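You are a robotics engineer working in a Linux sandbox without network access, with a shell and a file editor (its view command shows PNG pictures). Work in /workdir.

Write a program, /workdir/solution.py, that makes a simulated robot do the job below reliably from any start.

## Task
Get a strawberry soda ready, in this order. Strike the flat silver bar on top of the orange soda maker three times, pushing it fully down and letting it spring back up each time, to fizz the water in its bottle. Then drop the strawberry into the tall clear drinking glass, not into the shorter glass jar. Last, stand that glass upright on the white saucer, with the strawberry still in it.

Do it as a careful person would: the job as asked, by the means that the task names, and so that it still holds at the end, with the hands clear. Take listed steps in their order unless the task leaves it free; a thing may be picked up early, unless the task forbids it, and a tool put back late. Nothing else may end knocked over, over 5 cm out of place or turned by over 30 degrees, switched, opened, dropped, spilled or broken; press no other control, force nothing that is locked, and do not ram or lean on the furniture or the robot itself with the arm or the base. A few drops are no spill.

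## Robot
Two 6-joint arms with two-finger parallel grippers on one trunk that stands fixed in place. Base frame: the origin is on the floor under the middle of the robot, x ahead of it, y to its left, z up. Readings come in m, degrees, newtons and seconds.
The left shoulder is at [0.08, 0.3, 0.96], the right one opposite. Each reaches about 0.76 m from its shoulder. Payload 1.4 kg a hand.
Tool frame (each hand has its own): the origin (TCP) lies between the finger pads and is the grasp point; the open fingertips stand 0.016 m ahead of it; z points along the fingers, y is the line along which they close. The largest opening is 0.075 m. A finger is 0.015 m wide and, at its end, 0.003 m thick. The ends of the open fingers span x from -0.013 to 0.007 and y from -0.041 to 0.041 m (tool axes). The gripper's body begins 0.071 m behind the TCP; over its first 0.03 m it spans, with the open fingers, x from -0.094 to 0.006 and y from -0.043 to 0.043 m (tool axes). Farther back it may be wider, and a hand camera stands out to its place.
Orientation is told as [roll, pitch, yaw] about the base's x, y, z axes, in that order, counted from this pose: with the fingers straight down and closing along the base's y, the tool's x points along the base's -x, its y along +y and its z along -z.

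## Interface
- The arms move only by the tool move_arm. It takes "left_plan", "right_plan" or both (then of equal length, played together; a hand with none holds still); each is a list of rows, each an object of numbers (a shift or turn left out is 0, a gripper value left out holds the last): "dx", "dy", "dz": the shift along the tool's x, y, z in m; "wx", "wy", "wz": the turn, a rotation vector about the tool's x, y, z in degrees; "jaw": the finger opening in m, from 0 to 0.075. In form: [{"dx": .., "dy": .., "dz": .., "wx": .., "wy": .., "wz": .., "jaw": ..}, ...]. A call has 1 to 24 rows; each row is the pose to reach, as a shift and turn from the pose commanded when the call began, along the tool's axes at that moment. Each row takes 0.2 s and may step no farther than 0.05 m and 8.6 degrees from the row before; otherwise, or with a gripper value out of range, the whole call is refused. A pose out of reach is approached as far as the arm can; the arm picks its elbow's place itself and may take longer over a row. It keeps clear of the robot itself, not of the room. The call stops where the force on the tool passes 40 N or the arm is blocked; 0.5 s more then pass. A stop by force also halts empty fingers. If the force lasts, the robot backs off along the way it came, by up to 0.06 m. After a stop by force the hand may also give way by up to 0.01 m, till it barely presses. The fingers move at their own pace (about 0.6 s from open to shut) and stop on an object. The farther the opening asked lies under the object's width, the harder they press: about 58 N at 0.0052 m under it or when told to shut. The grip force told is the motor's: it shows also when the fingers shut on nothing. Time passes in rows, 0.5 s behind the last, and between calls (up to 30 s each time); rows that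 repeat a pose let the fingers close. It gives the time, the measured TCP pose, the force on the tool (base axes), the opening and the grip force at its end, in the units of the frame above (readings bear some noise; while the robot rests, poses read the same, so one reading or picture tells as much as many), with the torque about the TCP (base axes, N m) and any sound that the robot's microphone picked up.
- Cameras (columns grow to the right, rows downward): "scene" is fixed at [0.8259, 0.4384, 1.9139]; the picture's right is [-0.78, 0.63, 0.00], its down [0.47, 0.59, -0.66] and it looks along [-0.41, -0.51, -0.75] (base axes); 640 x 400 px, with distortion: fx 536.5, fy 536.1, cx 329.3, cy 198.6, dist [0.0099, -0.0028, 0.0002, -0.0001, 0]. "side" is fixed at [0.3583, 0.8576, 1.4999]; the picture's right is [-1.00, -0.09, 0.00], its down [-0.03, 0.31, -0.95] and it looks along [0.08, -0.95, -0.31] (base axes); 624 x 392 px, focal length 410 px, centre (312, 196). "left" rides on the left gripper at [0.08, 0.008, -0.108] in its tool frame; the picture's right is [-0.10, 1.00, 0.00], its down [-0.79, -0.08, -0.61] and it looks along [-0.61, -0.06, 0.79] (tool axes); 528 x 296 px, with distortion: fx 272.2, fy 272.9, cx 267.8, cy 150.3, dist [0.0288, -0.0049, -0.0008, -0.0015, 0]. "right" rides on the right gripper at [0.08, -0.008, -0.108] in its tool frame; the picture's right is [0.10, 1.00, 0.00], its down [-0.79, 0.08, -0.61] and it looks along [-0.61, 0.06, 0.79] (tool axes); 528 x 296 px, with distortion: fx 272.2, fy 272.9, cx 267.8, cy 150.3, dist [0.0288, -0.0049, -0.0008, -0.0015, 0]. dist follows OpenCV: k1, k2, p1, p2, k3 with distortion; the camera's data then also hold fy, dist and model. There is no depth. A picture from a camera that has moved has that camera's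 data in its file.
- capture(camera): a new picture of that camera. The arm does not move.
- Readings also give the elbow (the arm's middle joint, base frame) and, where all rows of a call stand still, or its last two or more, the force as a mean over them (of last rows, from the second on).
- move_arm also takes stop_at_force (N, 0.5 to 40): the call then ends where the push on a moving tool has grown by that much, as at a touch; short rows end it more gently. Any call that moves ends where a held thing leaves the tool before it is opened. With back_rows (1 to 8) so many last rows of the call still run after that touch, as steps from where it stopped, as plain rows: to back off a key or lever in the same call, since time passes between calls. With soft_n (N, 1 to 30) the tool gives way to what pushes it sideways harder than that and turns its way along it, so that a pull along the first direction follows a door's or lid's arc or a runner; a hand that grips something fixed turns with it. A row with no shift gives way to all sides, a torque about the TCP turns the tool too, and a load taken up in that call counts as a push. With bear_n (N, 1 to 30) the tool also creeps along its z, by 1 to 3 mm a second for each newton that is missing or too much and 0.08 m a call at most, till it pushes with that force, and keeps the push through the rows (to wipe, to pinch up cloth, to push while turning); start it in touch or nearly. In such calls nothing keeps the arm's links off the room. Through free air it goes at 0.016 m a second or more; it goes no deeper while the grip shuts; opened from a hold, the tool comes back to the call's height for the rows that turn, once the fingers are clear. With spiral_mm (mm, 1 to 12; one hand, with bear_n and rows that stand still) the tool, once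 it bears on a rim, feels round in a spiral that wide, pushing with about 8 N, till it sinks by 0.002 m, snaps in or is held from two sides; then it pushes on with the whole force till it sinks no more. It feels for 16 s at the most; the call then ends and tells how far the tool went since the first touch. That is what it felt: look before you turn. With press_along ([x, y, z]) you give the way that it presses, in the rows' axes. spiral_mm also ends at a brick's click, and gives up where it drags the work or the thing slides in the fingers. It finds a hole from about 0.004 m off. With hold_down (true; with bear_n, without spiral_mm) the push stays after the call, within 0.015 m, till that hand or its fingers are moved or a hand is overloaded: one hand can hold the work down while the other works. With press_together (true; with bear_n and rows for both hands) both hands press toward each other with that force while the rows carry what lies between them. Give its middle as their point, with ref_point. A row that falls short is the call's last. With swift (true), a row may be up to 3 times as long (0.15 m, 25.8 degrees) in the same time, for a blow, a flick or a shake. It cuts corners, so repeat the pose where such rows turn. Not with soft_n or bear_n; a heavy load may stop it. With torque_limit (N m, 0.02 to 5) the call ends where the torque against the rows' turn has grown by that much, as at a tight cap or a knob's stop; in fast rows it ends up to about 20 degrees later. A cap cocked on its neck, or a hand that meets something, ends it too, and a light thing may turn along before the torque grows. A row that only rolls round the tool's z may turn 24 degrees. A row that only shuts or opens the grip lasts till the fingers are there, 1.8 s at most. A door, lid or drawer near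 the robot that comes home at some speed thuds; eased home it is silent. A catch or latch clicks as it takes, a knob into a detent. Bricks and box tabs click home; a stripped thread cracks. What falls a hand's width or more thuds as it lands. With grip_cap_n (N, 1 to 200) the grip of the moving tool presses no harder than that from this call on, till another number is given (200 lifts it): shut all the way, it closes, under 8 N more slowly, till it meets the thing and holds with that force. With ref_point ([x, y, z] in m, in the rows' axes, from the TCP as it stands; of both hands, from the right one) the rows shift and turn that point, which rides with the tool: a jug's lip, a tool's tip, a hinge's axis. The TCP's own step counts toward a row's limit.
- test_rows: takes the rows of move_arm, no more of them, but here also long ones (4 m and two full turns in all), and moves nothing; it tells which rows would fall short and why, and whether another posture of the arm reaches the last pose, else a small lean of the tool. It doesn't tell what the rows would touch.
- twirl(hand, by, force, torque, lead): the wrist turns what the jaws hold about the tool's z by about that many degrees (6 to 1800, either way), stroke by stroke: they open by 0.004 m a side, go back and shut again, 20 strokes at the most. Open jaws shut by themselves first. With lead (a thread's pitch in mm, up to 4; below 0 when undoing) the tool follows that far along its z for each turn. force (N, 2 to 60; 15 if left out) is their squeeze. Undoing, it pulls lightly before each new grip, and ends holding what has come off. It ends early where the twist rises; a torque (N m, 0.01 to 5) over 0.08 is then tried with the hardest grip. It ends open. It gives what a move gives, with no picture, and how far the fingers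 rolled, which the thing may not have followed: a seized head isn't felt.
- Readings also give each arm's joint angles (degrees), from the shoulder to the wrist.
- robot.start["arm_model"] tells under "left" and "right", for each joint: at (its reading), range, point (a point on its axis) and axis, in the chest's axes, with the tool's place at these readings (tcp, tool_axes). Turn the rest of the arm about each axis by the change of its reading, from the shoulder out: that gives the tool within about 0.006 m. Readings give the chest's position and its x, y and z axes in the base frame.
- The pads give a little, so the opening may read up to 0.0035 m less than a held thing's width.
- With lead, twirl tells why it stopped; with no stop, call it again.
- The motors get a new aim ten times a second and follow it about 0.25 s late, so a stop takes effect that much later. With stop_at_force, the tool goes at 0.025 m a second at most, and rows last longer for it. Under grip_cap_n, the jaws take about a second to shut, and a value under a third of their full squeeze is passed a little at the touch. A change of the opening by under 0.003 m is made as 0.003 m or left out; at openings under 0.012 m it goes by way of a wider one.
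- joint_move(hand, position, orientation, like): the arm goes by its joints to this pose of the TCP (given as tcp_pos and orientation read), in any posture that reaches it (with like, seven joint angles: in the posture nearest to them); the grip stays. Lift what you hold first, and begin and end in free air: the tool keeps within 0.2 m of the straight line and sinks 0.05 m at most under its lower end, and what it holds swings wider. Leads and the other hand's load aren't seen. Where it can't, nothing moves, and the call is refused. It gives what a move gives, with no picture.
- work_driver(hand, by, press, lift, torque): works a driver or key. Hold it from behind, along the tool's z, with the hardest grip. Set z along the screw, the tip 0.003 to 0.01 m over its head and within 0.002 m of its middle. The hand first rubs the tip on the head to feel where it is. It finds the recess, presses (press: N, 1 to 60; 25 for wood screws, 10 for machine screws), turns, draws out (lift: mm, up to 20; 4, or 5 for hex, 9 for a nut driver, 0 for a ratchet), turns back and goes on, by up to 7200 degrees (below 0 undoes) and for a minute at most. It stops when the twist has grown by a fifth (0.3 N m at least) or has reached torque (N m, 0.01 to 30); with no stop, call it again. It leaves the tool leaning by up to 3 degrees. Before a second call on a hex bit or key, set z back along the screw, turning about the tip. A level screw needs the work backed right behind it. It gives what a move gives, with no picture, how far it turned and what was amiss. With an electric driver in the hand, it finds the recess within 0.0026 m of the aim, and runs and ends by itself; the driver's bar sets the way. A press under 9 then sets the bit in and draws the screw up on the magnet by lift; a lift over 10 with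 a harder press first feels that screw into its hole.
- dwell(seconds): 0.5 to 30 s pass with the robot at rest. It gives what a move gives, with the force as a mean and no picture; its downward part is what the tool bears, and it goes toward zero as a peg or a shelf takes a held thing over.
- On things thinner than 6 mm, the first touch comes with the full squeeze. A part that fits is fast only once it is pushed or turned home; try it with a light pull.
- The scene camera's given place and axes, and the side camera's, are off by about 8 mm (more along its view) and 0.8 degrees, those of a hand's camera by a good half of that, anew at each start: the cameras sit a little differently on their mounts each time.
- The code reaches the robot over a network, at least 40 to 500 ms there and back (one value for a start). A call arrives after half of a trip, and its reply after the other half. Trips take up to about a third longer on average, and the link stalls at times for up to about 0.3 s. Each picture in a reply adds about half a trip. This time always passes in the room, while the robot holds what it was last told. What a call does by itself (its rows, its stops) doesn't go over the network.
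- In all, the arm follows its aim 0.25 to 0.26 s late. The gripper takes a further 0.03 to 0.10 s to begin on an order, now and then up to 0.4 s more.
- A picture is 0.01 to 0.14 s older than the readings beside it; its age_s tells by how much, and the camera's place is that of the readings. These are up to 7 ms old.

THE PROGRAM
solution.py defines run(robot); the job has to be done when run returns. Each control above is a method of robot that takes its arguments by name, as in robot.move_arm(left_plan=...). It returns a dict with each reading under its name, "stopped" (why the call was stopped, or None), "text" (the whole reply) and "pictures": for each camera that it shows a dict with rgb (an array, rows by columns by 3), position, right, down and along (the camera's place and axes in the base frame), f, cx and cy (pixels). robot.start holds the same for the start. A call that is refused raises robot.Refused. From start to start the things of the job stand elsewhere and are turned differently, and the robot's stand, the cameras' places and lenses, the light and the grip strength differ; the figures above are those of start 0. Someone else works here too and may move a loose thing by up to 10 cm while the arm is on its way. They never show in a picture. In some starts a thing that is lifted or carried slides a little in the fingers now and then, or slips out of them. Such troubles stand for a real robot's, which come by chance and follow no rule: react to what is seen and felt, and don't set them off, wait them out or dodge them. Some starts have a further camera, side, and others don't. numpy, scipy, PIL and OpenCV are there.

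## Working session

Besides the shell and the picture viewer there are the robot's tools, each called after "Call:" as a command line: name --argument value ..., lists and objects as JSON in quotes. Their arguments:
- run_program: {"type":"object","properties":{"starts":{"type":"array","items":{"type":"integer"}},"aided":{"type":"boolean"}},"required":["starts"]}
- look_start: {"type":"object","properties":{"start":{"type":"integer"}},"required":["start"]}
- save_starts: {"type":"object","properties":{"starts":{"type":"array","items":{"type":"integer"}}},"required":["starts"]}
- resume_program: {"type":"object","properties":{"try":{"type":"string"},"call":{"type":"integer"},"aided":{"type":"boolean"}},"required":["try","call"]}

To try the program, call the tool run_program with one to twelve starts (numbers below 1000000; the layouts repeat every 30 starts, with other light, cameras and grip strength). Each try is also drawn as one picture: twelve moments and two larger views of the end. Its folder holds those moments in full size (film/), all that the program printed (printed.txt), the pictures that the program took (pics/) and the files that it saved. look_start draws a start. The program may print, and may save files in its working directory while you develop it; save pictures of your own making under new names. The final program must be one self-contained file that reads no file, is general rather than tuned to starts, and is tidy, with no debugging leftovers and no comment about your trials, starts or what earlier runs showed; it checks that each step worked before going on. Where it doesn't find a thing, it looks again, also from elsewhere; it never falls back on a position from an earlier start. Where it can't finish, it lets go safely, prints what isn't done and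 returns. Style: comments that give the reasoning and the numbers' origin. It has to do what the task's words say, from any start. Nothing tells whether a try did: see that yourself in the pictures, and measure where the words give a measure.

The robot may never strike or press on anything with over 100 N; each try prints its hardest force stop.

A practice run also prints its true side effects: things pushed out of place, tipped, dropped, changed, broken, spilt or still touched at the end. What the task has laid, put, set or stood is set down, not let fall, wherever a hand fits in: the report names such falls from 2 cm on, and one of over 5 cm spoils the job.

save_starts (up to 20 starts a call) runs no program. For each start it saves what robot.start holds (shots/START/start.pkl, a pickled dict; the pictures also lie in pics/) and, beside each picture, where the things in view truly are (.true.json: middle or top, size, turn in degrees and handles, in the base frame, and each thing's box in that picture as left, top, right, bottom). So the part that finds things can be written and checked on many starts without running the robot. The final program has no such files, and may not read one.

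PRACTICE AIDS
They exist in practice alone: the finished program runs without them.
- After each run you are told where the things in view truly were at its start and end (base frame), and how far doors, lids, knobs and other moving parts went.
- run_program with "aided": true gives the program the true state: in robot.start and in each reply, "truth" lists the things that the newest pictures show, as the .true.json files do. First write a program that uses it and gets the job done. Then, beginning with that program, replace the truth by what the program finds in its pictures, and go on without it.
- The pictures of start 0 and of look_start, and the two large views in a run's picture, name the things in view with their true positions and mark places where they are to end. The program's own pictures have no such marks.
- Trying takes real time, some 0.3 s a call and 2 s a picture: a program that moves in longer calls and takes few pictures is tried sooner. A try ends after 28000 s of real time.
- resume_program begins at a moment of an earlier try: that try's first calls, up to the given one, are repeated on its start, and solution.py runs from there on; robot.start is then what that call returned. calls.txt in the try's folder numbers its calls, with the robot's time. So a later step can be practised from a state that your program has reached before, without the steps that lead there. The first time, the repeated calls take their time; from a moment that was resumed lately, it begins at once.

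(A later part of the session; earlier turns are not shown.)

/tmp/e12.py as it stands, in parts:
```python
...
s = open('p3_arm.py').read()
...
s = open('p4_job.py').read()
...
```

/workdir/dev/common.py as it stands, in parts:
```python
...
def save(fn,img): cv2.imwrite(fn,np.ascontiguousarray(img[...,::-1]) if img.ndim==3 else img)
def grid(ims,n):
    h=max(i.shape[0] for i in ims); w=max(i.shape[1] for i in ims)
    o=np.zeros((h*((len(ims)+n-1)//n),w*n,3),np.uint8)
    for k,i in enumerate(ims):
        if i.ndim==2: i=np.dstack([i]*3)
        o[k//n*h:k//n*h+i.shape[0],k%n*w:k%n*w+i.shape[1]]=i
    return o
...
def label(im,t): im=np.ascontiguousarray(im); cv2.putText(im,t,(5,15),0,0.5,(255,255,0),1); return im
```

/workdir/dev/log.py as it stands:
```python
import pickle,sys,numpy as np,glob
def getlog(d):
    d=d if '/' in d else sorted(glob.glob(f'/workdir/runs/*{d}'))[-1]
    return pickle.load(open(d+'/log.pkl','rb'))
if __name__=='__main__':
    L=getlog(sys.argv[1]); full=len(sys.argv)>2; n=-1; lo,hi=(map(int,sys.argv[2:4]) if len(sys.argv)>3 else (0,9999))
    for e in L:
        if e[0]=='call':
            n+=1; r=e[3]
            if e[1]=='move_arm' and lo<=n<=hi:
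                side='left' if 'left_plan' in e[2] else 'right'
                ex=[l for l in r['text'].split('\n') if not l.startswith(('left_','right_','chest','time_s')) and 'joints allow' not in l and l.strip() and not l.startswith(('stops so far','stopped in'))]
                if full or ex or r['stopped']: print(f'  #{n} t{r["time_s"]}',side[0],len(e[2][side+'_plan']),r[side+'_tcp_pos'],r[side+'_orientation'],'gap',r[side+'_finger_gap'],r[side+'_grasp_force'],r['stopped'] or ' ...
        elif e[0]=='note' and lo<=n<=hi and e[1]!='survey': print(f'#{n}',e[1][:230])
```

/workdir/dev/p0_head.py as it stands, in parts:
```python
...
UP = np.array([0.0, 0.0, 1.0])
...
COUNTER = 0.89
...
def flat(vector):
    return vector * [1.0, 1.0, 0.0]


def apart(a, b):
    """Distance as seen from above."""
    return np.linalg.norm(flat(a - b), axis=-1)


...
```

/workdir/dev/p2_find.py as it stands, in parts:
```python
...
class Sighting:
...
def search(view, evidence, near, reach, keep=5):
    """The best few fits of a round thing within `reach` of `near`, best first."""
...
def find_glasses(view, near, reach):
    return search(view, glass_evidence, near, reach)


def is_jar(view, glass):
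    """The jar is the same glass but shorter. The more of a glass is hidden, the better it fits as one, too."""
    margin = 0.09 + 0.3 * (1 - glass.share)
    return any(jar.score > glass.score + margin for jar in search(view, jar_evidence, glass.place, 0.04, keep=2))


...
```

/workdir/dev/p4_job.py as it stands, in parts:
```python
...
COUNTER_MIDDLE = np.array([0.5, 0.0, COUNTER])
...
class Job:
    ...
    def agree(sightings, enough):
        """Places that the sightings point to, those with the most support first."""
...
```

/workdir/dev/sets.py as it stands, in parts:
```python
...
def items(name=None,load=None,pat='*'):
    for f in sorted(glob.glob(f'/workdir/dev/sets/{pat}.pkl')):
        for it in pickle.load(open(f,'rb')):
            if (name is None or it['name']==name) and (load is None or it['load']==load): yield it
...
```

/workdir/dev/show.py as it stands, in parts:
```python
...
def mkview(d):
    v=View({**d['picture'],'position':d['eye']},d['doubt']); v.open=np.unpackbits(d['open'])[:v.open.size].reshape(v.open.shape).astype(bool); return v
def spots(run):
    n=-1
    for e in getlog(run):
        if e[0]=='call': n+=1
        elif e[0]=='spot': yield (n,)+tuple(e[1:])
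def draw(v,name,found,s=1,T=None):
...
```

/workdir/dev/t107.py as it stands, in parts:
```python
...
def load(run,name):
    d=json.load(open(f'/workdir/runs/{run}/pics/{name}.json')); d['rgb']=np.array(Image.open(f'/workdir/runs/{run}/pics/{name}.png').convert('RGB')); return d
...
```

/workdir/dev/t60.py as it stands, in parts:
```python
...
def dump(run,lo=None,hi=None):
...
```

```bash
cd /workdir/dev; sed -n 285,350p p4_job.py; cat show.py devtail.py
```

```text
        if arm.place[2] < place[2] - 0.09:
            raise Setback("the fingers went past the bar")
        if not replies[0]["stopped"] and arm.place[2] < down[0][2] + 0.075:
            replies.append(arm.follow([(flat(down[0]) + (arm.place[2] - 0.083) * UP, down[1])], swift=True))
            note('deeper', arm.place - place, 'lever', lever())  #DEV
        clicked = any("click" in reply["text"] for reply in replies)
        self.strikes += clicked
        # Back at the height at which they came in, the fingers leave the bar free to spring right up.
        arm.line(place + 0.01 * UP, axes, pace=0.045)
        arm.hang_free()
        arm.settle(place, within=0.008)
        if not clicked:
            raise Setback("the bar didn't click")

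    # The strawberry

    def plan_berry_grip(self, arms, berry):
        """The best (arm, gripping pose, pose just before it) that keeps the hand off the other things."""
        others = [GLASS, SAUCER] if apart(berry, self.places[SAUCER]) > SAUCER_RADIUS else [GLASS]
        best, least = None, np.inf
        # Tilted by over 45 degrees, the hand's camera would be down on the counter.
        for arm, swerve, tilt in itertools.product(arms, range(-105, 106, 15), range(0, 46, 5)):
            heading = arm.heading_to(berry) + swerve
            axes = attitude(heading, tilt)
            grip = berry + BERRY_WAIST * UP - axes @ BERRY_PAD, axes
            before = grip[0] - 0.04 * axes[:, 2], axes
            cost = (abs(swerve) / 90 + abs(tilt - 20) / 30 + max(65 - arm.elbow(*grip), 0) / 30
                    + 5 * max(apart(arm.base, self.places[GLASS]) - 0.5, 0)
                    + sum(1.5 * max(np.cos(np.radians(2 * (heading - miss))), 0) for miss in self.misses))
            if cost > least or not (arm.reaches(*grip) and arm.reaches(*before) and arm.over(*before)):
                continue
            way = [grip, *straight(grip, before, 0.02), *straight(before, arm.over(*before), 0.03)]
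            room = self.clearance(arm, way, BERRY_JAW, berry, *others)
            cost += 100 * max(0.025 - room, 0)
            if room > 0.002 and cost < least:
                best, least = (arm, grip, before), cost
        return best

    @staticmethod
    def straddle(arm, goal, sag):
        """Lower the open fingers round the berry, and end with their tips just clear of the counter."""
        # Straight down for the last bit, as tips that meet the counter while going forward wedge.
        arm.settle(goal + 0.012 * UP, within=0.003)
        # In free air the aim sinks up to 0.009 more than the hand does; well beyond that, the tips have touched.
        for _ in range(9):
            if arm.place[2] > goal[2] - 0.004 and arm.aim[0][2] - arm.place[2] > sag - 0.011:
                arm.shift(arm.place - 0.004 * UP)
        # Fingers that shut on the counter jam and then lurch, which crushes the berry. A light touch
        # can't be felt, but a hand that has risen by more than its links flex is free.
        lowest = arm.place[2]
        note('lowest', arm.place - goal, arm.aim[0][2] - arm.place[2] - sag)  #DEV
        for _ in range(16):
            if arm.place[2] > lowest + 0.0008:
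                return
            arm.shift(arm.place + 0.002 * UP)
        raise Setback("the hand is caught")

    def pick_berry(self):
        plan = self.plan_berry_grip(self.arms, self.places[BERRY])
        berry = self.inspect(BERRY, plan and plan[0])[0].place
        if apart(berry, self.places[GLASS]) < GLASS_RADIUS:
            raise Setback("the strawberry seems to be in the glass after all")
        plan = self.plan_berry_grip([self.working], berry) or self.plan_berry_grip(self.arms, berry)
        # Once dropped or pushed it lies on its side, and rolls away unless taken from above.
        if plan is None or self.handled and apart(berry, self.places[GLASS]) < 0.11:
            self.put_glass_aside()
import sys
from mods import *
from common import *
from log import getlog
def mkview(d):
    v=View({**d['picture'],'position':d['eye']},d['doubt']); v.open=np.unpackbits(d['open'])[:v.open.size].reshape(v.open.shape).astype(bool); return v
def spots(run):
    n=-1
    for e in getlog(run):
        if e[0]=='call': n+=1
        elif e[0]=='spot': yield (n,)+tuple(e[1:])
def draw(v,name,found,s=1,T=None):
    im=cv2.resize(v.rgb,None,fx=s,fy=s,interpolation=cv2.INTER_CUBIC) if s!=1 else v.rgb.copy()
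    for k,f in enumerate(found[:1]):
        f=Sighting(**f) if isinstance(f,dict) else f
        def rg(r,h): a=np.linspace(0,2*np.pi,40); return v.project(f.place+np.c_[r*np.cos(a),r*np.sin(a),np.full(40,h)]@f.axes.T)
        c=(0,255,0)
        if name=='glass': poly(im,rg(.033,.11),c,s); poly(im,rg(.027,.008),c,s)
        elif name=='saucer': poly(im,rg(.07,.023),c,s)
        elif name=='strawberry': poly(im,rg(.0135,.008),c,s)
        elif name=='soda maker':
            for pts,_ in MAKER_PARTS:
                h=cv2.convexHull(v.project(f.place+pts@f.axes.T).astype(np.float32))[:,0]; poly(im,np.vstack([h,h[:1]]),c,s)
    return im
if __name__=='__main__':
    run=sys.argv[1]; want=list(map(int,sys.argv[2:]))
    ims=[]
    for n,name,d,found,T in spots(run):
        if want and n not in want: continue
        v=mkview(d); ims.append(label(draw(v,name,found),f'{n} {name} '+(f"{found[0]['score']:.2f} {found[0]['share']:.2f}" if found else '-')))
    save('/workdir/dev/o.png',grid(ims,3 if len(ims)>4 else 2))


# ---- development harness ----
import pickle, traceback, time
_LOG = []; _T = {}
def _fmt(x):
    if isinstance(x, (float, np.floating)): return f'{x:.4f}'
    if isinstance(x, np.ndarray): return str(x.round(4).tolist())
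    if isinstance(x, dict): return '{' + ', '.join(f'{k}: {_fmt(v)}' for k, v in x.items()) + '}'
    if isinstance(x, (list, tuple)): return '[' + ', '.join(map(_fmt, x)) + ']'
    return str(x)
_NAMES = {'glass': 'water glass', 'saucer': 'saucer', 'strawberry': 'strawberry', 'soda maker': 'soda maker lever'}
def note(*a, view=None, found=None):
    extra = ''
    if view is not None:
        _LOG.append(('spot', a[0], dict(eye=view.eye, picture=view.picture, open=np.packbits(view.open), doubt=view.doubt), [vars(f) for f in found], dict(_T)))
        if _NAMES.get(a[0]) in _T: extra = ' true ' + str(_T[_NAMES[a[0]]]['centre'])
    _LOG.append(('note', ' '.join(map(_fmt, a)) + extra))
def lever(): return _T.get('soda maker lever', {}).get('now')
RESCUE = False
def rescue(view, name, near, reach, found):
    if not RESCUE or name not in (GLASS, SAUCER) or _NAMES[name] not in _T: return found
    c = np.array(_T[_NAMES[name]]['centre']) - [0, 0, 0.055 if name == GLASS else 0.012]
    good = bool(found) and found[0].score >= ENOUGH[name] * max(found[0].share, 0.5)
    if good and apart(found[0].place, c) < 0.04: return found
    if apart(c, near) > 0.04:
        if good: note('RESCUE false', name)
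        return []
    note('RESCUE', name); found = FINDERS[name](view, c, 0.02)
    for f in found: f.score = 1
    return found
class _Robot:
    def __init__(s, r): s.r = r; s.start = r.start; s.Refused = r.Refused; s.n = 0; _LOG.append(('call', 'start', {}, r.start)); s.truth(r.start)
    def truth(s, reply): _T.update({t['name']: t for t in reply.get('truth', [])})
    def __getattr__(s, name):
        def call(**kw):
            reply = getattr(s.r, name)(**kw); s.n += 1; s.truth(reply); _LOG.append(('call', name, kw, reply))
            return reply
        return call
_run = run
def run(robot):
    t0 = time.process_time()
    try: _run(_Robot(robot))
    except Exception: print(traceback.format_exc())
    finally:
        print('cpu', round(time.process_time() - t0)); pickle.dump(_LOG, open('log.pkl', 'wb'))
```

```bash
cd /workdir/dev; cat p0_head.py p1_vis.py; python3 log.py 118_start120 | cut -c1-220 | head -60
```

```text
"""Fizz the water, drop the strawberry into the glass, stand the glass on the saucer.

The fixed cameras only tell roughly where to look. The arms are soft and their readings are off
by up to a centimetre, so every touch is aimed from the camera on the hand that makes it.
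Lengths are in m, in the base frame unless said otherwise.
"""
import contextlib
import itertools
from dataclasses import dataclass

import cv2
import numpy as np
from scipy.spatial.transform import Rotation

UP = np.array([0.0, 0.0, 1.0])

# Sizes of the kitchen and its things, as measured.
COUNTER = 0.89
GLASS_HEIGHT, GLASS_RADIUS, GLASS_FLOOR = 0.11, 0.036, 0.008
JAR_HEIGHT = 0.085
SAUCER_HEIGHT, SAUCER_RADIUS, SAUCER_FLOOR = 0.023, 0.07, 0.005
BERRY_RADIUS = 0.0135

# Where each arm's upright first axis meets the height of its shoulder.
BASES = {"left": np.array([0.06, 0.3, 0.96]), "right": np.array([0.06, -0.3, 0.96])}


def unit(vectors):
    return vectors / (np.linalg.norm(vectors, axis=-1, keepdims=True) + 1e-12)


def flat(vector):
    return vector * [1.0, 1.0, 0.0]


def apart(a, b):
    """Distance as seen from above."""
    return np.linalg.norm(flat(a - b), axis=-1)


def spread_over(start, end, count):
    """A column of evenly spread values that keeps half a step off both ends."""
    return start + (end - start) * ((np.arange(count) + 0.5) / count)[:, None]


def in_working_area(places):
    """Ahead of the robot's stand, and no farther than a slanted hand reaches at the counter."""
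    return (places[..., 0] > 0.25) & (np.minimum(*(apart(places, base) for base in BASES.values())) < 0.69)


# ---------------------------------------------------------------------------------------------
# Pictures
# ---------------------------------------------------------------------------------------------

class View:
    """One picture with its camera. Fitting needs only the steps across edges in a few layers."""

    def __init__(self, picture, doubt=0.015):
        self.eye = np.array(picture["position"], float)
        # A camera that is turned wrong sees the counter lean, but still from its own true height.
        self.lean, self.doubt = np.zeros(2), doubt  # rad
        self.height, self.height_doubt = self.eye[2] - COUNTER, 0.012
        self.axes = np.array([picture["right"], picture["down"], picture["along"]], float)
        self.focal = np.array([picture["f"], picture.get("fy", picture["f"])], float)
        self.centre = np.array([picture["cx"], picture["cy"]], float)
        self.rgb = picture['rgb']; self.picture = picture  #DEV
        self.dist = np.array(picture.get("dist", np.zeros(5)), float)
        # Logarithms make steps independent of the lighting; the 8 tames the grain in shadows.
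        red, green, blue = np.moveaxis(np.log(picture["rgb"].astype(np.float32) + 8), 2, 0)
        # The kitchen is mostly grey, so the median of a colour is the camera's cast.
        warm, yellow = (layer - np.median(layer) for layer in (red - green, green - blue))
        # (warm, yellow) is (1.2, 0.1) on the berry, (0.7, 0.5) on the soda maker and (0.4, 0.6)
        # on wood. In "tint" the marble's brown veins cancel, while glass and china add 0.02 a wall;
        # it is left out on and beside strong colours, which would drown that. Glass dims grey but
        # only dulls orange, so warmth counts as "light", and either shows as a step down.
        loud = cv2.dilate((cv2.blur(warm, (3, 3)) > 0.3).astype(np.uint8), np.ones((5, 5), np.uint8)) > 0
        self.layers = {"light": (red + green + blue) / 3 + np.maximum(warm - 0.15, 0),
                       "tint": np.where(loud, np.nan, green - 0.65 * red - 0.35 * blue),
                       "plain": np.clip((0.3 - np.abs(warm + yellow)) / 0.15, 0, 1),
                       "red": warm - 1.5 * np.maximum(yellow, 0),
                       "orange": np.clip(np.minimum(warm - 0.7 * yellow, yellow - 0.1) / 0.2, 0, 1)}
        self.open = np.ones(red.shape, bool)  # False where the fingers hide the room
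        self.blurred = {}

    def trust(self, sighting):
        """Take the counter to lie as it did under a thing that was seen from much the same pose."""
        up = sighting.axes[:, 2]
        self.lean, self.doubt = up[:2] / up[2], 0.015
        self.height, self.height_doubt = (self.eye - sighting.place) @ up, 0.004
        return self

    def project(self, points):
        seen = (points - self.eye) @ self.axes.T
        depth = np.maximum(seen[..., 2], 0.005)
        x, y = np.clip(seen[..., 0] / depth, -2, 2), np.clip(seen[..., 1] / depth, -2, 2)
        k1, k2, p1, p2, k3 = self.dist
        r2 = x * x + y * y
        radial = 1 + r2 * (k1 + r2 * (k2 + r2 * k3))
        return np.stack([x * radial + 2 * p1 * x * y + p2 * (r2 + 2 * x * x),
                         y * radial + 2 * p2 * x * y + p1 * (r2 + 2 * y * y)], -1) * self.focal + self.centre

    def rays(self, pixels):
        ideal = (np.asarray(pixels, float) - self.centre) / self.focal
        ideal = cv2.undistortPoints(ideal.reshape(-1, 1, 2), np.eye(3), self.dist)[:, 0]
        return unit(np.c_[ideal, np.ones(len(ideal))] @ self.axes)

    def pixels_per_metre(self, points):
        return self.focal[0] / np.maximum((points - self.eye) @ self.axes[2], 0.03)

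    def hide(self, points):
        """Leave out what a convex body with these corners covers, and 3 px around it."""
        covered = np.zeros(self.open.shape, np.uint8)
        cv2.fillConvexPoly(covered, cv2.convexHull(np.round(self.project(points)).astype(np.int32)), 1)
        self.open &= cv2.dilate(covered, np.ones((7, 7), np.uint8)) == 0
        self.blurred = {}

    def sample(self, layer, blur, pixels):
        """Blurred values at rows of pixels; NaN where hidden or outside the picture."""
        if (layer, blur) not in self.blurred:
            known = self.open & np.isfinite(self.layers[layer])
            image = (cv2.GaussianBlur(np.where(known, self.layers[layer], 0), (0, 0), blur)
                     / (cv2.GaussianBlur(known.astype(np.float32), (0, 0), blur) + 1e-6))
            self.blurred[layer, blur] = np.where(known, image, np.nan).astype(np.float32)
        return cv2.remap(self.blurred[layer, blur], pixels.astype(np.float32), None,
                         cv2.INTER_LINEAR, borderValue=np.nan)

    def edge(self, points, inward):
        """Pixels and inward normals of curves (a row each), given the way inward in the room."""
        pixels = self.project(points)
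        normals = unit(np.gradient(pixels, axis=1))[..., ::-1] * [1, -1]
        normals *= np.sign((normals * (self.project(points + 1e-3 * inward) - pixels)).sum(-1, keepdims=True))
        return pixels, normals

    def step(self, layer, edge, width):
        """Inside minus outside, taken `width` px to either side of an edge."""
        pixels, normals = edge
        return (self.sample(layer, 0.6 * width, pixels + width * normals)
                - self.sample(layer, 0.6 * width, pixels - width * normals))

    def groove(self, layer, edge, width):
        """By how much a line is darker than the darker of its two sides, `width` px off."""
        pixels, normals = edge
        inside, line, outside = (self.sample(layer, 0.3 * width, pixels + side * width * normals) for side in (1, 0, -1))
        return np.minimum(inside, outside) - line


def refine(score, starts, spread, widths, count=200):
    """Climb score(tries, width) from each start by the cross-entropy method, from blurred to sharp."""
    noise = np.random.default_rng(0)
    means = np.array(starts, float)[:, None]
    covers = np.diag(np.square(spread))[None]
    for width in np.repeat(widths, 4):
        tries = means + noise.standard_normal((count, len(spread))) @ np.linalg.cholesky(covers).swapaxes(1, 2)
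        scores = score(tries.reshape(-1, len(spread)), width).reshape(-1, count, 1)
        steps = np.take_along_axis(tries, np.argsort(-scores, 1)[:, :count // 8], 1) - means
        covers = 0.3 * covers + 0.7 * steps.swapaxes(1, 2) @ steps / steps.shape[1]
        means = means + steps.mean(1, keepdims=True)
    return means[:, 0]
#26 leads {glass: [[0.6989, 0.2138, 0.89], [0.5199, -0.4598, 0.89], [0.5382, 0.4773, 0.89]], soda maker: [[0.7229, -0.0856, 0.89]], saucer: [[0.4754, 0.1052, 0.89], [0.6981, 0.4441, 0.89], [0.6056, 0.232, 0.89]], strawbe
#30 soda maker [[[0.7380, -0.0650, 0.8840], 0.7300, 1.0000]] true [0.716, -0.08, 1.245]
#34 saucer [[[0.4740, 0.1140, 0.8820], 0.7300, 1.0000], [[0.4730, 0.1150, 0.8820], 0.7300, 1.0000]] true [0.481, 0.111, 0.902]
#38 strawberry [[[0.4180, -0.1240, 0.8860], 0.7900, 1.0000]] true [0.419, -0.131, 0.905]
#40 glass [[[0.6170, -0.5820, 0.9060], 0.0500, 0.4700], [[0.6090, -0.5240, 0.9240], 0.2100, 1.0000]] true [0.503, -0.128, 0.945]
#44 glass [[[0.4890, 0.4320, 0.8950], 0.2000, 0.9400]] true [0.503, -0.128, 0.945]
#62 leads {glass: [[0.5429, 0.4819, 0.89], [0.2886, -0.3098, 0.89]]}
#66 glass [[[0.5420, 0.4720, 0.8620], 0.3700, 1.0000], [[0.5410, 0.4720, 0.8630], 0.3700, 1.0000]] true [0.503, -0.128, 0.945]
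#70 glass [[[0.2880, -0.3100, 0.8870], 0.0000, 0.0600], [[0.3020, -0.4040, 0.8920], 0.0200, 0.1000]] true [0.503, -0.128, 0.945]
```

```bash
cd /workdir/dev; cat mods.py common.py; cat > t111.py <<'E'
import sys
from show import *
run=sys.argv[1]
ims=[]
for n,name,d,found,T in spots(run):
    if name!='survey': continue
    v=mkview(d); c=np.array(T['water glass']['centre'])-[0,0,.055]
    wide=find_glasses(v,COUNTER_MIDDLE,0.6)
    near=find_glasses(v,c,0.04)
    print(n,v.eye.round(2),'wide',[(s.place[:2].round(2).tolist(),round(s.score,2)) for s in wide],'| near',[(s.place[:2].round(2).tolist(),round(s.score,2),round(s.share,2),is_jar(v,s)) for s in near[:1]])
    im=draw(v,'glass',near)
    ims.append(label(cv2.resize(im,(528,296)),f'{n}'))
save('/workdir/dev/o.png',grid(ims[:12],3))
E
python3 t111.py 118_start120
```

```text
import warnings; warnings.simplefilter('ignore')
import glob
for f in sorted(glob.glob('/workdir/dev/p[0-9]_*.py')): exec(compile(open(f).read(),f,'exec'))
import pickle, json, numpy as np, os, glob
def load(n):
    s=pickle.load(open(f'/workdir/shots/{n}/start.pkl','rb'))
    t={}
    for f in glob.glob(f'/workdir/shots/{n}/pics/*.true.json'):
        for th in json.load(open(f))['things']:
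            t.setdefault(th['name'],th)
    ts={th['name']:th for th in json.load(open(f'/workdir/shots/{n}/pics/000_scene.true.json'))['things']}
    t.update(ts)
    return s,t
import cv2
def proj(p, P):
    P=np.atleast_2d(np.asarray(P,float))-p['position']
    x=P@p['right']; y=P@p['down']; z=P@p['along']
    x=x/z;y=y/z
    d=p.get('dist'); 
    if d is not None:
        r2=x*x+y*y; k=1+d[0]*r2+d[1]*r2*r2+d[4]*r2**3
        x,y=x*k+2*d[2]*x*y+d[3]*(r2+2*x*x), y*k+d[2]*(r2+2*y*y)+2*d[3]*x*y
    return np.stack([p['cx']+p['f']*x,p['cy']+p.get('fy',p['f'])*y],-1)
def crop(img,c,h,s):
    M=np.array([[s,0,(h-c[0])*s],[0,s,(h-c[1])*s]],float)
    return cv2.warpAffine(img,M,(int(2*h*s),int(2*h*s)),flags=cv2.INTER_CUBIC)
def save(fn,img): cv2.imwrite(fn,np.ascontiguousarray(img[...,::-1]) if img.ndim==3 else img)
def grid(ims,n):
    h=max(i.shape[0] for i in ims); w=max(i.shape[1] for i in ims)
    o=np.zeros((h*((len(ims)+n-1)//n),w*n,3),np.uint8)
    for k,i in enumerate(ims):
        if i.ndim==2: i=np.dstack([i]*3)
        o[k//n*h:k//n*h+i.shape[0],k%n*w:k%n*w+i.shape[1]]=i
    return o
def pics(run,tags=None,cams=None):
    L=pickle.load(open(f'/workdir/runs/{run}/log.pkl','rb')); T={}; last=None
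    for tag,side,r in L:
        T.update({t['name']:t for t in r.get('truth',[])})
        if 'left_tcp_pos' in r: last=r
        for c,p in r['pictures'].items():
            if (tags is None or tag in tags) and (cams is None or c in cams): yield tag,c,p,dict(T),last
def ring(c,r,z,n=40):
    a=np.linspace(0,2*np.pi,n); return np.stack([c[0]+r*np.cos(a),c[1]+r*np.sin(a),np.full(n,z)],1)
def poly(im,uv,col,s=1): cv2.polylines(im,[np.clip(np.round(((uv+0.5)*s-0.5)*8),-1e5,1e5).astype(np.int32)],False,col,1,cv2.LINE_AA,3)
def label(im,t): im=np.ascontiguousarray(im); cv2.putText(im,t,(5,15),0,0.5,(255,255,0),1); return im
26 [ 0.11 -0.42  1.95] wide [([0.55, 0.47], np.float64(0.41)), ([0.55, 0.47], np.float64(0.41)), ([0.67, -0.56], np.float64(0.4)), ([0.29, 0.31], np.float64(0.36)), ([0.3, -0.3], np.float64(0.35))] | near [([0.52, -0.15], np.float64(0.32), np.float64(1.0), False)]
26 [ 0.65 -0.84  1.5 ] wide [([0.53, 0.47], np.float64(0.59)), ([0.53, 0.47], np.float64(0.59)), ([0.52, 0.57], np.float64(0.58)), ([0.53, 0.51], np.float64(0.58)), ([0.53, 0.55], np.float64(0.58))] | near [([0.5, -0.13], np.float64(0.59), np.float64(1.0), False)]
26 [0.19 0.33 1.17] wide [([0.53, 0.48], np.float64(0.43)), ([0.53, 0.48], np.float64(0.42)), ([0.68, 0.42], np.float64(0.26)), ([0.63, 0.42], np.float64(0.2)), ([0.63, 0.42], np.float64(0.2))] | near [([0.5, -0.13], np.float64(-0.0), np.float64(0.0), False)]
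26 [0.19 0.26 1.17] wide [([0.52, -0.46], np.float64(0.45)), ([0.52, -0.46], np.float64(0.44)), ([0.52, -0.46], np.float64(0.42)), ([0.51, -0.46], np.float64(0.33)), ([0.51, -0.46], np.float64(0.33))] | near [([0.5, -0.13], np.float64(0.24), np.float64(0.74), False)]
26 [0.16 0.22 1.17] wide [([0.58, -0.57], np.float64(0.39)), ([0.58, -0.56], np.float64(0.39)), ([0.72, 0.17], np.float64(0.27)), ([0.49, -0.11], np.float64(0.33))] | near [([0.5, -0.13], np.float64(0.31), np.float64(1.0), False)]
26 [ 0.11 -0.42  1.95] wide [([0.56, 0.47], np.float64(0.43)), ([0.55, 0.47], np.float64(0.42)), ([0.68, -0.56], np.float64(0.41)), ([0.37, -0.03], np.float64(0.33)), ([0.3, -0.07], np.float64(0.31))] | near [([0.52, -0.15], np.float64(0.32), np.float64(1.0), False)]
26 [ 0.65 -0.84  1.5 ] wide [([0.53, 0.49], np.float64(0.57)), ([0.53, 0.48], np.float64(0.57)), ([0.53, 0.48], np.float64(0.57)), ([0.53, 0.48], np.float64(0.57)), ([0.53, 0.49], np.float64(0.57))] | near [([0.5, -0.13], np.float64(0.57), np.float64(1.0), False)]
26 [ 0.19 -0.32  1.17] wide [([0.5, -0.12], np.float64(0.46)), ([0.51, -0.11], np.float64(0.34)), ([0.57, -0.08], np.float64(0.28)), ([0.64, -0.01], np.float64(0.26)), ([0.6, -0.39], np.float64(0.26))] | near [([0.5, -0.12], np.float64(0.45), np.float64(0.91), False)]
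26 [ 0.18 -0.26  1.17] wide [([0.5, -0.12], np.float64(0.4)), ([0.45, 0.36], np.float64(0.32)), ([0.47, 0.38], np.float64(0.31)), ([0.5, 0.42], np.float64(0.28)), ([0.5, 0.43], np.float64(0.26))] | near [([0.5, -0.12], np.float64(0.4), np.float64(0.79), False)]
26 [ 0.15 -0.21  1.17] wide [([0.72, 0.18], np.float64(0.44)), ([0.69, 0.22], np.float64(0.43)), ([0.69, 0.22], np.float64(0.43)), ([0.69, 0.22], np.float64(0.43)), ([0.69, 0.23], np.float64(0.42))] | near [([0.5, -0.12], np.float64(0.35), np.float64(0.84), False)]
62 [ 0.11 -0.42  1.95] wide [([0.55, 0.47], np.float64(0.41)), ([0.55, 0.47], np.float64(0.41)), ([0.67, -0.56], np.float64(0.39)), ([0.29, -0.31], np.float64(0.37)), ([0.52, -0.15], np.float64(0.36))] | near [([0.52, -0.15], np.float64(0.36), np.float64(1.0), False)]
62 [ 0.65 -0.84  1.5 ] wide [([0.52, 0.58], np.float64(0.58)), ([0.52, 0.56], np.float64(0.58)), ([0.52, 0.55], np.float64(0.57)), ([0.53, 0.49], np.float64(0.57)), ([0.53, 0.54], np.float64(0.57))] | near [([0.5, -0.13], np.float64(0.57), np.float64(1.0), False)]
62 [0.18 0.37 1.17] wide [([0.54, 0.48], np.float64(0.47)), ([0.54, 0.48], np.float64(0.47)), ([0.54, 0.48], np.float64(0.47)), ([0.52, 0.47], np.float64(0.45)), ([0.52, 0.47], np.float64(0.45))] | near [([0.5, -0.13], np.float64(-0.0), np.float64(0.0), False)]
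62 [0.19 0.3  1.17] wide [([0.53, 0.48], np.float64(0.41)), ([0.53, 0.48], np.float64(0.41)), ([0.55, 0.49], np.float64(0.39))] | near [([0.49, -0.13], np.float64(0.27), np.float64(0.76), False)]
62 [0.18 0.24 1.17] wide [([0.72, 0.23], np.float64(0.27)), ([0.75, -0.3], np.float64(0.26)), ([0.74, -0.29], np.float64(0.25))] | near [([0.5, -0.13], np.float64(0.26), np.float64(0.8), False)]
62 [ 0.11 -0.42  1.95] wide [([0.56, 0.47], np.float64(0.41)), ([0.56, 0.47], np.float64(0.41)), ([0.67, -0.56], np.float64(0.4)), ([0.29, -0.31], np.float64(0.38)), ([0.52, -0.15], np.float64(0.36))] | near [([0.52, -0.15], np.float64(0.36), np.float64(1.0), False)]
62 [ 0.65 -0.84  1.5 ] wide [([0.53, 0.5], np.float64(0.61)), ([0.53, 0.5], np.float64(0.61)), ([0.53, 0.51], np.float64(0.61)), ([0.53, 0.52], np.float64(0.6)), ([0.53, 0.54], np.float64(0.6))] | near [([0.5, -0.13], np.float64(0.57), np.float64(1.0), False)]
62 [ 0.18 -0.36  1.17] wide [([0.62, -0.39], np.float64(0.17)), ([0.64, -0.39], np.float64(0.17)), ([0.63, -0.39], np.float64(0.16)), ([0.69, -0.55], np.float64(0.21))] | near [([0.5, -0.13], np.float64(-0.0), np.float64(0.0), False)]
62 [ 0.19 -0.29  1.17] wide [([0.51, -0.11], np.float64(0.34)), ([0.51, -0.11], np.float64(0.34)), ([0.71, 0.24], np.float64(0.37)), ([0.69, -0.56], np.float64(0.32)), ([0.69, -0.56], np.float64(0.32))] | near [([0.5, -0.12], np.float64(0.34), np.float64(0.7), False)]
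62 [ 0.17 -0.23  1.17] wide [([0.73, 0.19], np.float64(0.46)), ([0.72, 0.18], np.float64(0.46)), ([0.7, 0.23], np.float64(0.4)), ([0.7, 0.23], np.float64(0.4)), ([0.71, 0.24], np.float64(0.35))] | near [([0.5, -0.12], np.float64(0.35), np.float64(0.63), False)]
```

View /workdir/dev/o.png

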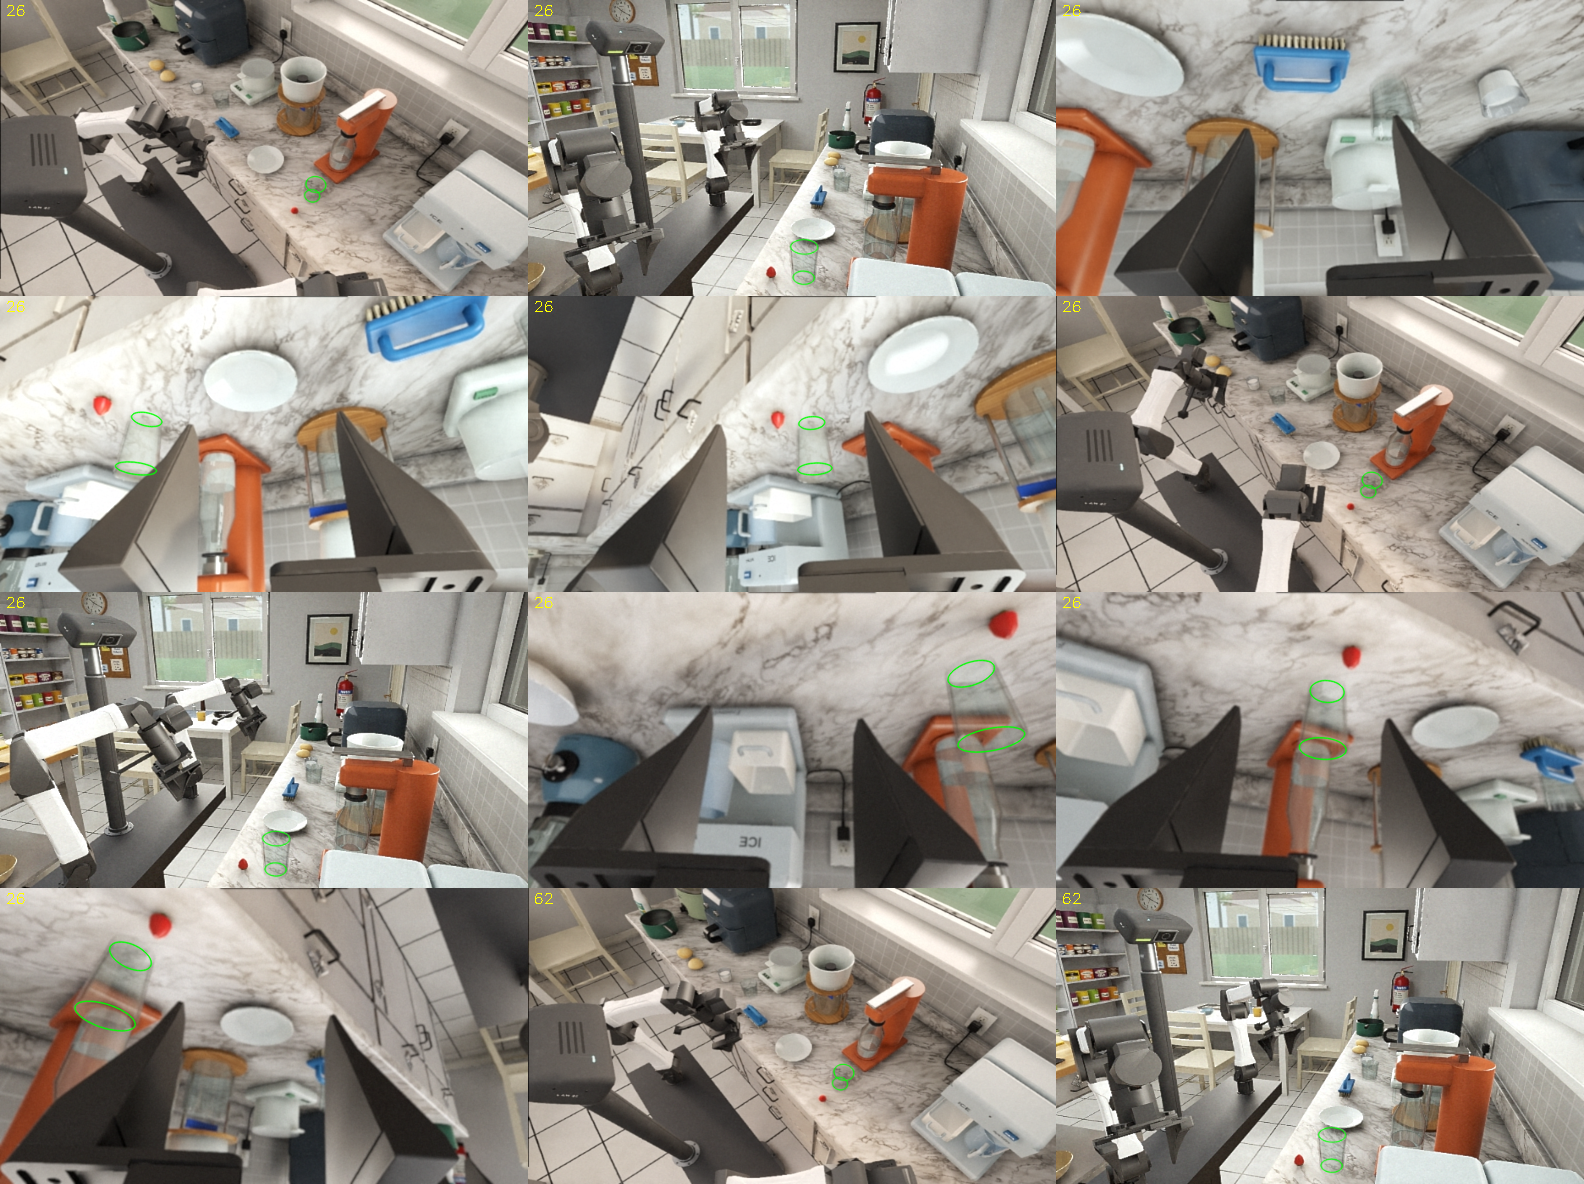

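```bash
cd /workdir/dev; cat log.py; cat > t112.py <<'E'
from show import *
import os
runs=sorted(os.listdir('/workdir/runs'))
out=[]
for r in runs:
    if int(r[:3])<50 or not os.path.exists(f'/workdir/runs/{r}/log.pkl'): continue
    try: S=[(n,d,T) for n,name,d,found,T in spots(r) if name=='survey']
    except Exception as e: continue
    if S and 'water glass' in S[0][2]:
        out.append((r,len(S)))
        last=S[0][2]
print(len(out)); print(out); print({k:v.get('centre') for k,v in last.items()})
E
time python3 t112.py; du -sh /workdir/runs; df -h /workdir | tail -1
```

```text
import pickle,sys,numpy as np,glob
def getlog(d):
    d=d if '/' in d else sorted(glob.glob(f'/workdir/runs/*{d}'))[-1]
    return pickle.load(open(d+'/log.pkl','rb'))
if __name__=='__main__':
    L=getlog(sys.argv[1]); full=len(sys.argv)>2; n=-1; lo,hi=(map(int,sys.argv[2:4]) if len(sys.argv)>3 else (0,9999))
    for e in L:
        if e[0]=='call':
            n+=1; r=e[3]
            if e[1]=='move_arm' and lo<=n<=hi:
                side='left' if 'left_plan' in e[2] else 'right'
                ex=[l for l in r['text'].split('\n') if not l.startswith(('left_','right_','chest','time_s')) and 'joints allow' not in l and l.strip() and not l.startswith(('stops so far','stopped in'))]
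                if full or ex or r['stopped']: print(f'  #{n} t{r["time_s"]}',side[0],len(e[2][side+'_plan']),r[side+'_tcp_pos'],r[side+'_orientation'],'gap',r[side+'_finger_gap'],r[side+'_grasp_force'],r['stopped'] or '',[x[:150] for x in ex] or '')
        elif e[0]=='note' and lo<=n<=hi and e[1]!='survey': print(f'#{n}',e[1][:230])
82
[('051_start57', 10), ('051_start58', 10), ('051_start59', 10), ('051_start60', 10), ('051_start61', 10), ('051_start62', 10), ('051_start66', 10), ('051_start72', 10), ('055_start33', 10), ('055_start36', 10), ('055_start38', 20), ('055_start40', 10), ('055_start41', 10), ('055_start43', 10), ('055_start66', 10), ('055_start72', 10), ('060_start38', 10), ('060_start63', 10), ('060_start64', 10), ('060_start65', 10), ('060_start67', 10), ('060_start68', 10), ('060_start69', 10), ('060_start70', 10), ('078_start14', 10), ('078_start16', 10), ('078_start18', 10), ('078_start25', 10), ('078_start26', 10), ('078_start38', 10), ('078_start52', 10), ('078_start66', 10), ('078_start70', 10), ('078_start72', 10), ('095_start36', 10), ('095_start38', 10), ('095_start41', 10), ('095_start43', 10), ('095_start50', 10), ('095_start52', 10), ('095_start66', 10), ('095_start70', 10), ('095_start71', 10), ('095_start73', 10), ('095_start74', 10), ('095_start75', 10), ('108_start25', 10), ('108_start26', 10), ('108_start33', 10), ('108_start36', 10), ('108_start38', 10), ('108_start41', 10), ('108_start52', 10), ('108_start66', 10), ('115_start25', 10), ('115_start26', 10), ('115_start33', 10), ('115_start36', 10), ('115_start38', 10), ('115_start41', 10), ('115_start51', 10), ('115_start52', 10), ('115_start66', 10), ('115_start72', 10), ('116_start25', 10), ('116_start26', 10), ('116_start36', 10), ('116_start38', 10), ('116_start41', 10), ('116_start51',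 10), ('116_start66', 10), ('116_start74', 10), ('118_start112', 10), ('118_start120', 20), ('118_start121', 10), ('118_start122', 10), ('118_start123', 10), ('118_start124', 10), ('118_start125', 10), ('118_start126', 10), ('118_start127', 10), ('118_start128', 10)]
{'soda maker lever': [0.766, 0.17, 1.245], 'strawberry': [0.449, 0.058, 0.905], 'water glass': [0.548, -0.074, 0.945], 'saucer': [0.564, 0.209, 0.902], 'berry bowl': [0.53, -0.55, 0.916], 'utensil drawer': [0.6, 0.4, 0.748], 'spoon drawer': [0.601, -0.185, 0.748], 'scrub brush': [0.51, 0.59, 0.925], 'ice maker water jug': [0.709, -0.306, 0.995], 'ice bin': [0.71, -0.194, 0.965], 'soda maker seal': [0.73, 0.17, 1.138], 'ice maker button': [0.676, -0.31, 1.15], 'water filter tap': [0.73, 0.417, 1.068]}
7.7G	/workdir/runs
/dev/vda        252G  9.6G   72G  12% /
real	0m3.828s
user	0m1.946s
sys	0m1.522s
```

```bash
cd /workdir/dev; cat > t113.py <<'E'
from show import *
import os,pickle
runs=sorted(os.listdir('/workdir/runs'))
out={}
for r in runs:
    if int(r[:3])<50 or not os.path.exists(f'/workdir/runs/{r}/log.pkl'): continue
    try: S=[(n,d,T) for n,name,d,found,T in spots(r) if name=='survey']
    except Exception as e: continue
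    if S and 'water glass' in S[0][2]:
        for n in sorted({s[0] for s in S})[:2]:
            k=r.split('_')[1]+('' if n==S[0][0] else 'b')
            T=[s[2] for s in S if s[0]==n][0]
            if n!=S[0][0] and r!='118_start120': continue
            out[k]=([s[1] for s in S if s[0]==n],{a:np.array(T[b]['centre']) for a,b in (('glass','water glass'),('saucer','saucer'),('berry','strawberry'),('lever','soda maker lever'))})
print(len(out),list(out))
pickle.dump(out,open('surveys.pkl','wb'))
E
python3 t113.py
cat > t114.py <<'E'
from show import *
import pickle,time,multiprocessing as mp
cv2.setNumThreads(1)
D=pickle.load(open('surveys.pkl','rb'))
def one(k):
    ds,T=D[k]; views=[mkview(d) for d in ds]; t=time.process_time()
    per=[]
    for v in views:
        per.append([(s,s.score>0.3 and is_jar(v,s)) for s in find_glasses(v,COUNTER_MIDDLE,0.6)])
    near=[find_glasses(v,T['glass']-[0,0,.055],0.04)[:1] for v in views]
    return k,[[(vars(s),j) for s,j in p] for p in per],[[vars(s) for s in n] for n in near],time.process_time()-t
if __name__=='__main__':
    with mp.Pool(2) as p: R=p.map(one,list(D),1)
    pickle.dump(R,open('t114.pkl','wb'))
    for k,per,near,t in R:
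        g=D[k][1]['glass']
        seen=[Sighting(**s) for p in per for s,j in p if s['score']>0.37 and not j]
        leads=Job.agree(seen,0.37)
        hit=sum(any(apart(s['place'],g)<0.04 for s,j in p) for p in per)
        print(k,'rank',[i for i,l in enumerate(leads) if apart(l,g)<0.06],'views hit',hit,'near>0.37',sum(bool(n) and n[0]['score']>0.37 for n in near),'of',len(per),f'{t:.0f}s',[l[:2].round(2).tolist() for l in leads])
E
time python3 t114.py
```

```text
44 ['start57', 'start58', 'start59', 'start60', 'start61', 'start62', 'start66', 'start72', 'start33', 'start36', 'start38', 'start40', 'start41', 'start43', 'start63', 'start64', 'start65', 'start67', 'start68', 'start69', 'start70', 'start14', 'start16', 'start18', 'start25', 'start26', 'start52', 'start50', 'start71', 'start73', 'start74', 'start75', 'start51', 'start112', 'start120', 'start120b', 'start121', 'start122', 'start123', 'start124', 'start125', 'start126', 'start127', 'start128']
Still running in the background as job /tmp/bash_jobs.1000/dfa3cd2e8660 (pid 18288).
```

```bash
cat /tmp/bash_jobs.1000/dfa3cd2e8660/stdout | tail -46; cat /tmp/bash_jobs.1000/dfa3cd2e8660/stderr
```

```text
44 ['start57', 'start58', 'start59', 'start60', 'start61', 'start62', 'start66', 'start72', 'start33', 'start36', 'start38', 'start40', 'start41', 'start43', 'start63', 'start64', 'start65', 'start67', 'start68', 'start69', 'start70', 'start14', 'start16', 'start18', 'start25', 'start26', 'start52', 'start50', 'start71', 'start73', 'start74', 'start75', 'start51', 'start112', 'start120', 'start120b', 'start121', 'start122', 'start123', 'start124', 'start125', 'start126', 'start127', 'start128']
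start57 rank [0] views hit 8 near>0.37 8 of 10 32s [[0.54, -0.3], [0.73, 0.27]]
start58 rank [0] views hit 8 near>0.37 8 of 10 30s [[0.39, -0.2], [0.53, 0.5], [0.73, 0.27]]
start59 rank [0] views hit 8 near>0.37 7 of 10 27s [[0.55, -0.05], [0.37, 0.51], [0.72, 0.41]]
start60 rank [0] views hit 9 near>0.37 7 of 10 27s [[0.5, -0.13], [0.66, -0.59], [0.68, 0.2]]
start61 rank [0] views hit 9 near>0.37 8 of 10 30s [[0.5, 0.1], [0.32, 0.25], [0.35, 0.41]]
start62 rank [0] views hit 8 near>0.37 8 of 10 28s [[0.52, -0.26], [0.52, 0.49], [0.72, 0.24]]
start66 rank [0] views hit 8 near>0.37 8 of 10 26s [[0.55, 0.09], [0.6, -0.13]]
start72 rank [0] views hit 9 near>0.37 6 of 10 28s [[0.51, 0.0], [0.72, 0.41], [0.59, -0.04]]
start33 rank [0] views hit 8 near>0.37 8 of 10 28s [[0.58, 0.13], [0.74, -0.3]]
start36 rank [0] views hit 7 near>0.37 8 of 10 28s [[0.55, 0.1], [0.73, -0.23]]
start38 rank [0] views hit 8 near>0.37 7 of 10 29s [[0.54, -0.07], [0.62, -0.01]]
start40 rank [0] views hit 6 near>0.37 6 of 10 26s [[0.53, 0.05], [0.72, -0.29]]
start41 rank [0] views hit 9 near>0.37 7 of 10 33s [[0.5, -0.15], [0.68, -0.44], [0.73, 0.27]]
start43 rank [0] views hit 9 near>0.37 9 of 10 34s [[0.45, -0.11], [0.68, 0.29], [0.49, 0.54]]
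start63 rank [0] views hit 8 near>0.37 8 of 10 27s [[0.58, 0.14], [0.72, -0.33]]
start64 rank [0] views hit 7 near>0.37 7 of 10 28s [[0.45, -0.01], [0.73, -0.4]]
start65 rank [0] views hit 8 near>0.37 8 of 10 31s [[0.52, -0.28], [0.67, 0.19], [0.53, 0.48]]
start67 rank [0] views hit 8 near>0.37 7 of 10 27s [[0.56, 0.13], [0.39, 0.04]]
start68 rank [0] views hit 7 near>0.37 8 of 10 24s [[0.55, -0.07], [0.73, -0.34], [0.72, 0.49]]
start69 rank [0] views hit 8 near>0.37 8 of 10 26s [[0.52, -0.1], [0.73, 0.42], [0.64, -0.45]]
start70 rank [0] views hit 6 near>0.37 6 of 10 26s [[0.51, 0.06], [0.72, -0.3], [0.65, -0.22]]
start14 rank [0] views hit 9 near>0.37 7 of 10 29s [[0.38, -0.16], [0.51, 0.53], [0.33, 0.28]]
start16 rank [0] views hit 8 near>0.37 8 of 10 29s [[0.45, -0.21], [0.72, 0.2]]
start18 rank [0] views hit 9 near>0.37 7 of 10 30s [[0.49, 0.05], [0.59, -0.15]]
start25 rank [0] views hit 9 near>0.37 9 of 10 27s [[0.47, 0.12], [0.59, -0.22], [0.71, -0.3]]
start26 rank [0] views hit 8 near>0.37 8 of 10 31s [[0.43, -0.23], [0.72, 0.35], [0.73, -0.42]]
start52 rank [0] views hit 7 near>0.37 7 of 10 30s [[0.39, -0.14], [0.65, -0.42], [0.71, 0.26]]
start50 rank [0] views hit 8 near>0.37 8 of 10 30s [[0.44, -0.12], [0.51, 0.54], [0.74, 0.23]]
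start71 rank [0] views hit 7 near>0.37 7 of 10 29s [[0.5, -0.15], [0.67, -0.44], [0.54, 0.58]]
start73 rank [0] views hit 9 near>0.37 9 of 10 30s [[0.44, -0.12], [0.69, 0.22], [0.75, 0.27]]
start74 rank [0] views hit 9 near>0.37 7 of 10 28s [[0.38, -0.16], [0.51, 0.53], [0.66, 0.21]]
start75 rank [0] views hit 6 near>0.37 6 of 10 27s [[0.51, -0.04], [0.35, 0.24], [0.7, 0.28]]
start51 rank [0] views hit 8 near>0.37 4 of 10 21s [[0.54, 0.0], [0.3, 0.41]]
start112 rank [0] views hit 7 near>0.37 7 of 10 30s [[0.39, -0.15], [0.67, -0.48], [0.69, 0.25]]
start120 rank [] views hit 3 near>0.37 4 of 10 31s [[0.7, 0.21], [0.52, -0.46], [0.54, 0.48]]
start120b rank [] views hit 3 near>0.37 2 of 10 29s [[0.72, 0.19], [0.54, 0.48], [0.67, -0.56]]
start121 rank [0] views hit 9 near>0.37 8 of 10 29s [[0.5, 0.11], [0.39, 0.53]]
start122 rank [0] views hit 8 near>0.37 8 of 10 32s [[0.51, -0.28], [0.54, -0.43], [0.58, -0.49]]
start123 rank [0] views hit 8 near>0.37 8 of 10 26s [[0.58, 0.13]]
start124 rank [0] views hit 7 near>0.37 7 of 10 24s [[0.45, -0.02], [0.72, -0.32]]
start125 rank [0] views hit 8 near>0.37 8 of 10 31s [[0.51, -0.28], [0.53, 0.48], [0.72, 0.24]]
start126 rank [0] views hit 8 near>0.37 8 of 10 29s [[0.55, 0.11]]
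start127 rank [0] views hit 6 near>0.37 8 of 10 25s [[0.57, 0.13]]
start128 rank [0] views hit 8 near>0.37 7 of 10 25s [[0.55, -0.07], [0.73, -0.44]]

real	10m38.676s
user	20m43.486s
sys	0m4.875s
```

```bash
cd /workdir/dev; cat > t115.py <<'E'
from show import *
import pickle,time,multiprocessing as mp
cv2.setNumThreads(1)
D=pickle.load(open('surveys.pkl','rb')); R={r[0]:r for r in pickle.load(open('t114.pkl','rb'))}
def agree(sightings, enough, n):
    places = np.array([s.place for s in sightings]).reshape(-1, 3)
    weights = np.array([max(s.score - enough, 0) ** 2 for s in sightings])
    close = apart(places[:, None], places[None]) < 0.06
    leads = []
    while weights.any() and len(leads) < n:
        members = close[np.argmax(close @ weights)]
        leads.append(flat(np.average(places, 0, weights * members)) + COUNTER * UP)
        weights[members] = 0
    return leads
def one(k):
    ds,T=D[k]; views=[mkview(d) for d in ds]
    seen=[Sighting(**s) for p in R[k][1] for s,j in p if s['score']>0.3]
    g=flat(T['glass'])+COUNTER*UP
    leads=[g]+[l for l in agree(seen,0.3,8) if apart(l,g)>0.06 and l[0]<T['lever'][0]-0.10][:3]
    out=[]
    for l in leads:
        rows=[]
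        for v in views:
            f=search(v,glass_evidence,l,0.04,keep=2)[:1]
            j=search(v,jar_evidence,f[0].place,0.04,keep=2) if f and f[0].score>0.15 else []
            rows.append((f[0].score,f[0].share,max([x.score for x in j],default=0),np.linalg.norm(v.eye-l),f[0].place[2]) if f else (0,0,0,np.linalg.norm(v.eye-l),0))
        out.append((l,np.array(rows)))
    return k,out
if __name__=='__main__':
    with mp.Pool(2) as p: O=p.map(one,list(D),1)
    pickle.dump(O,open('t115.pkl','wb'))
E
time timeout 570 python3 t115.py
```

```text
real	7m18.763s
user	14m9.952s
sys	0m1.672s
```

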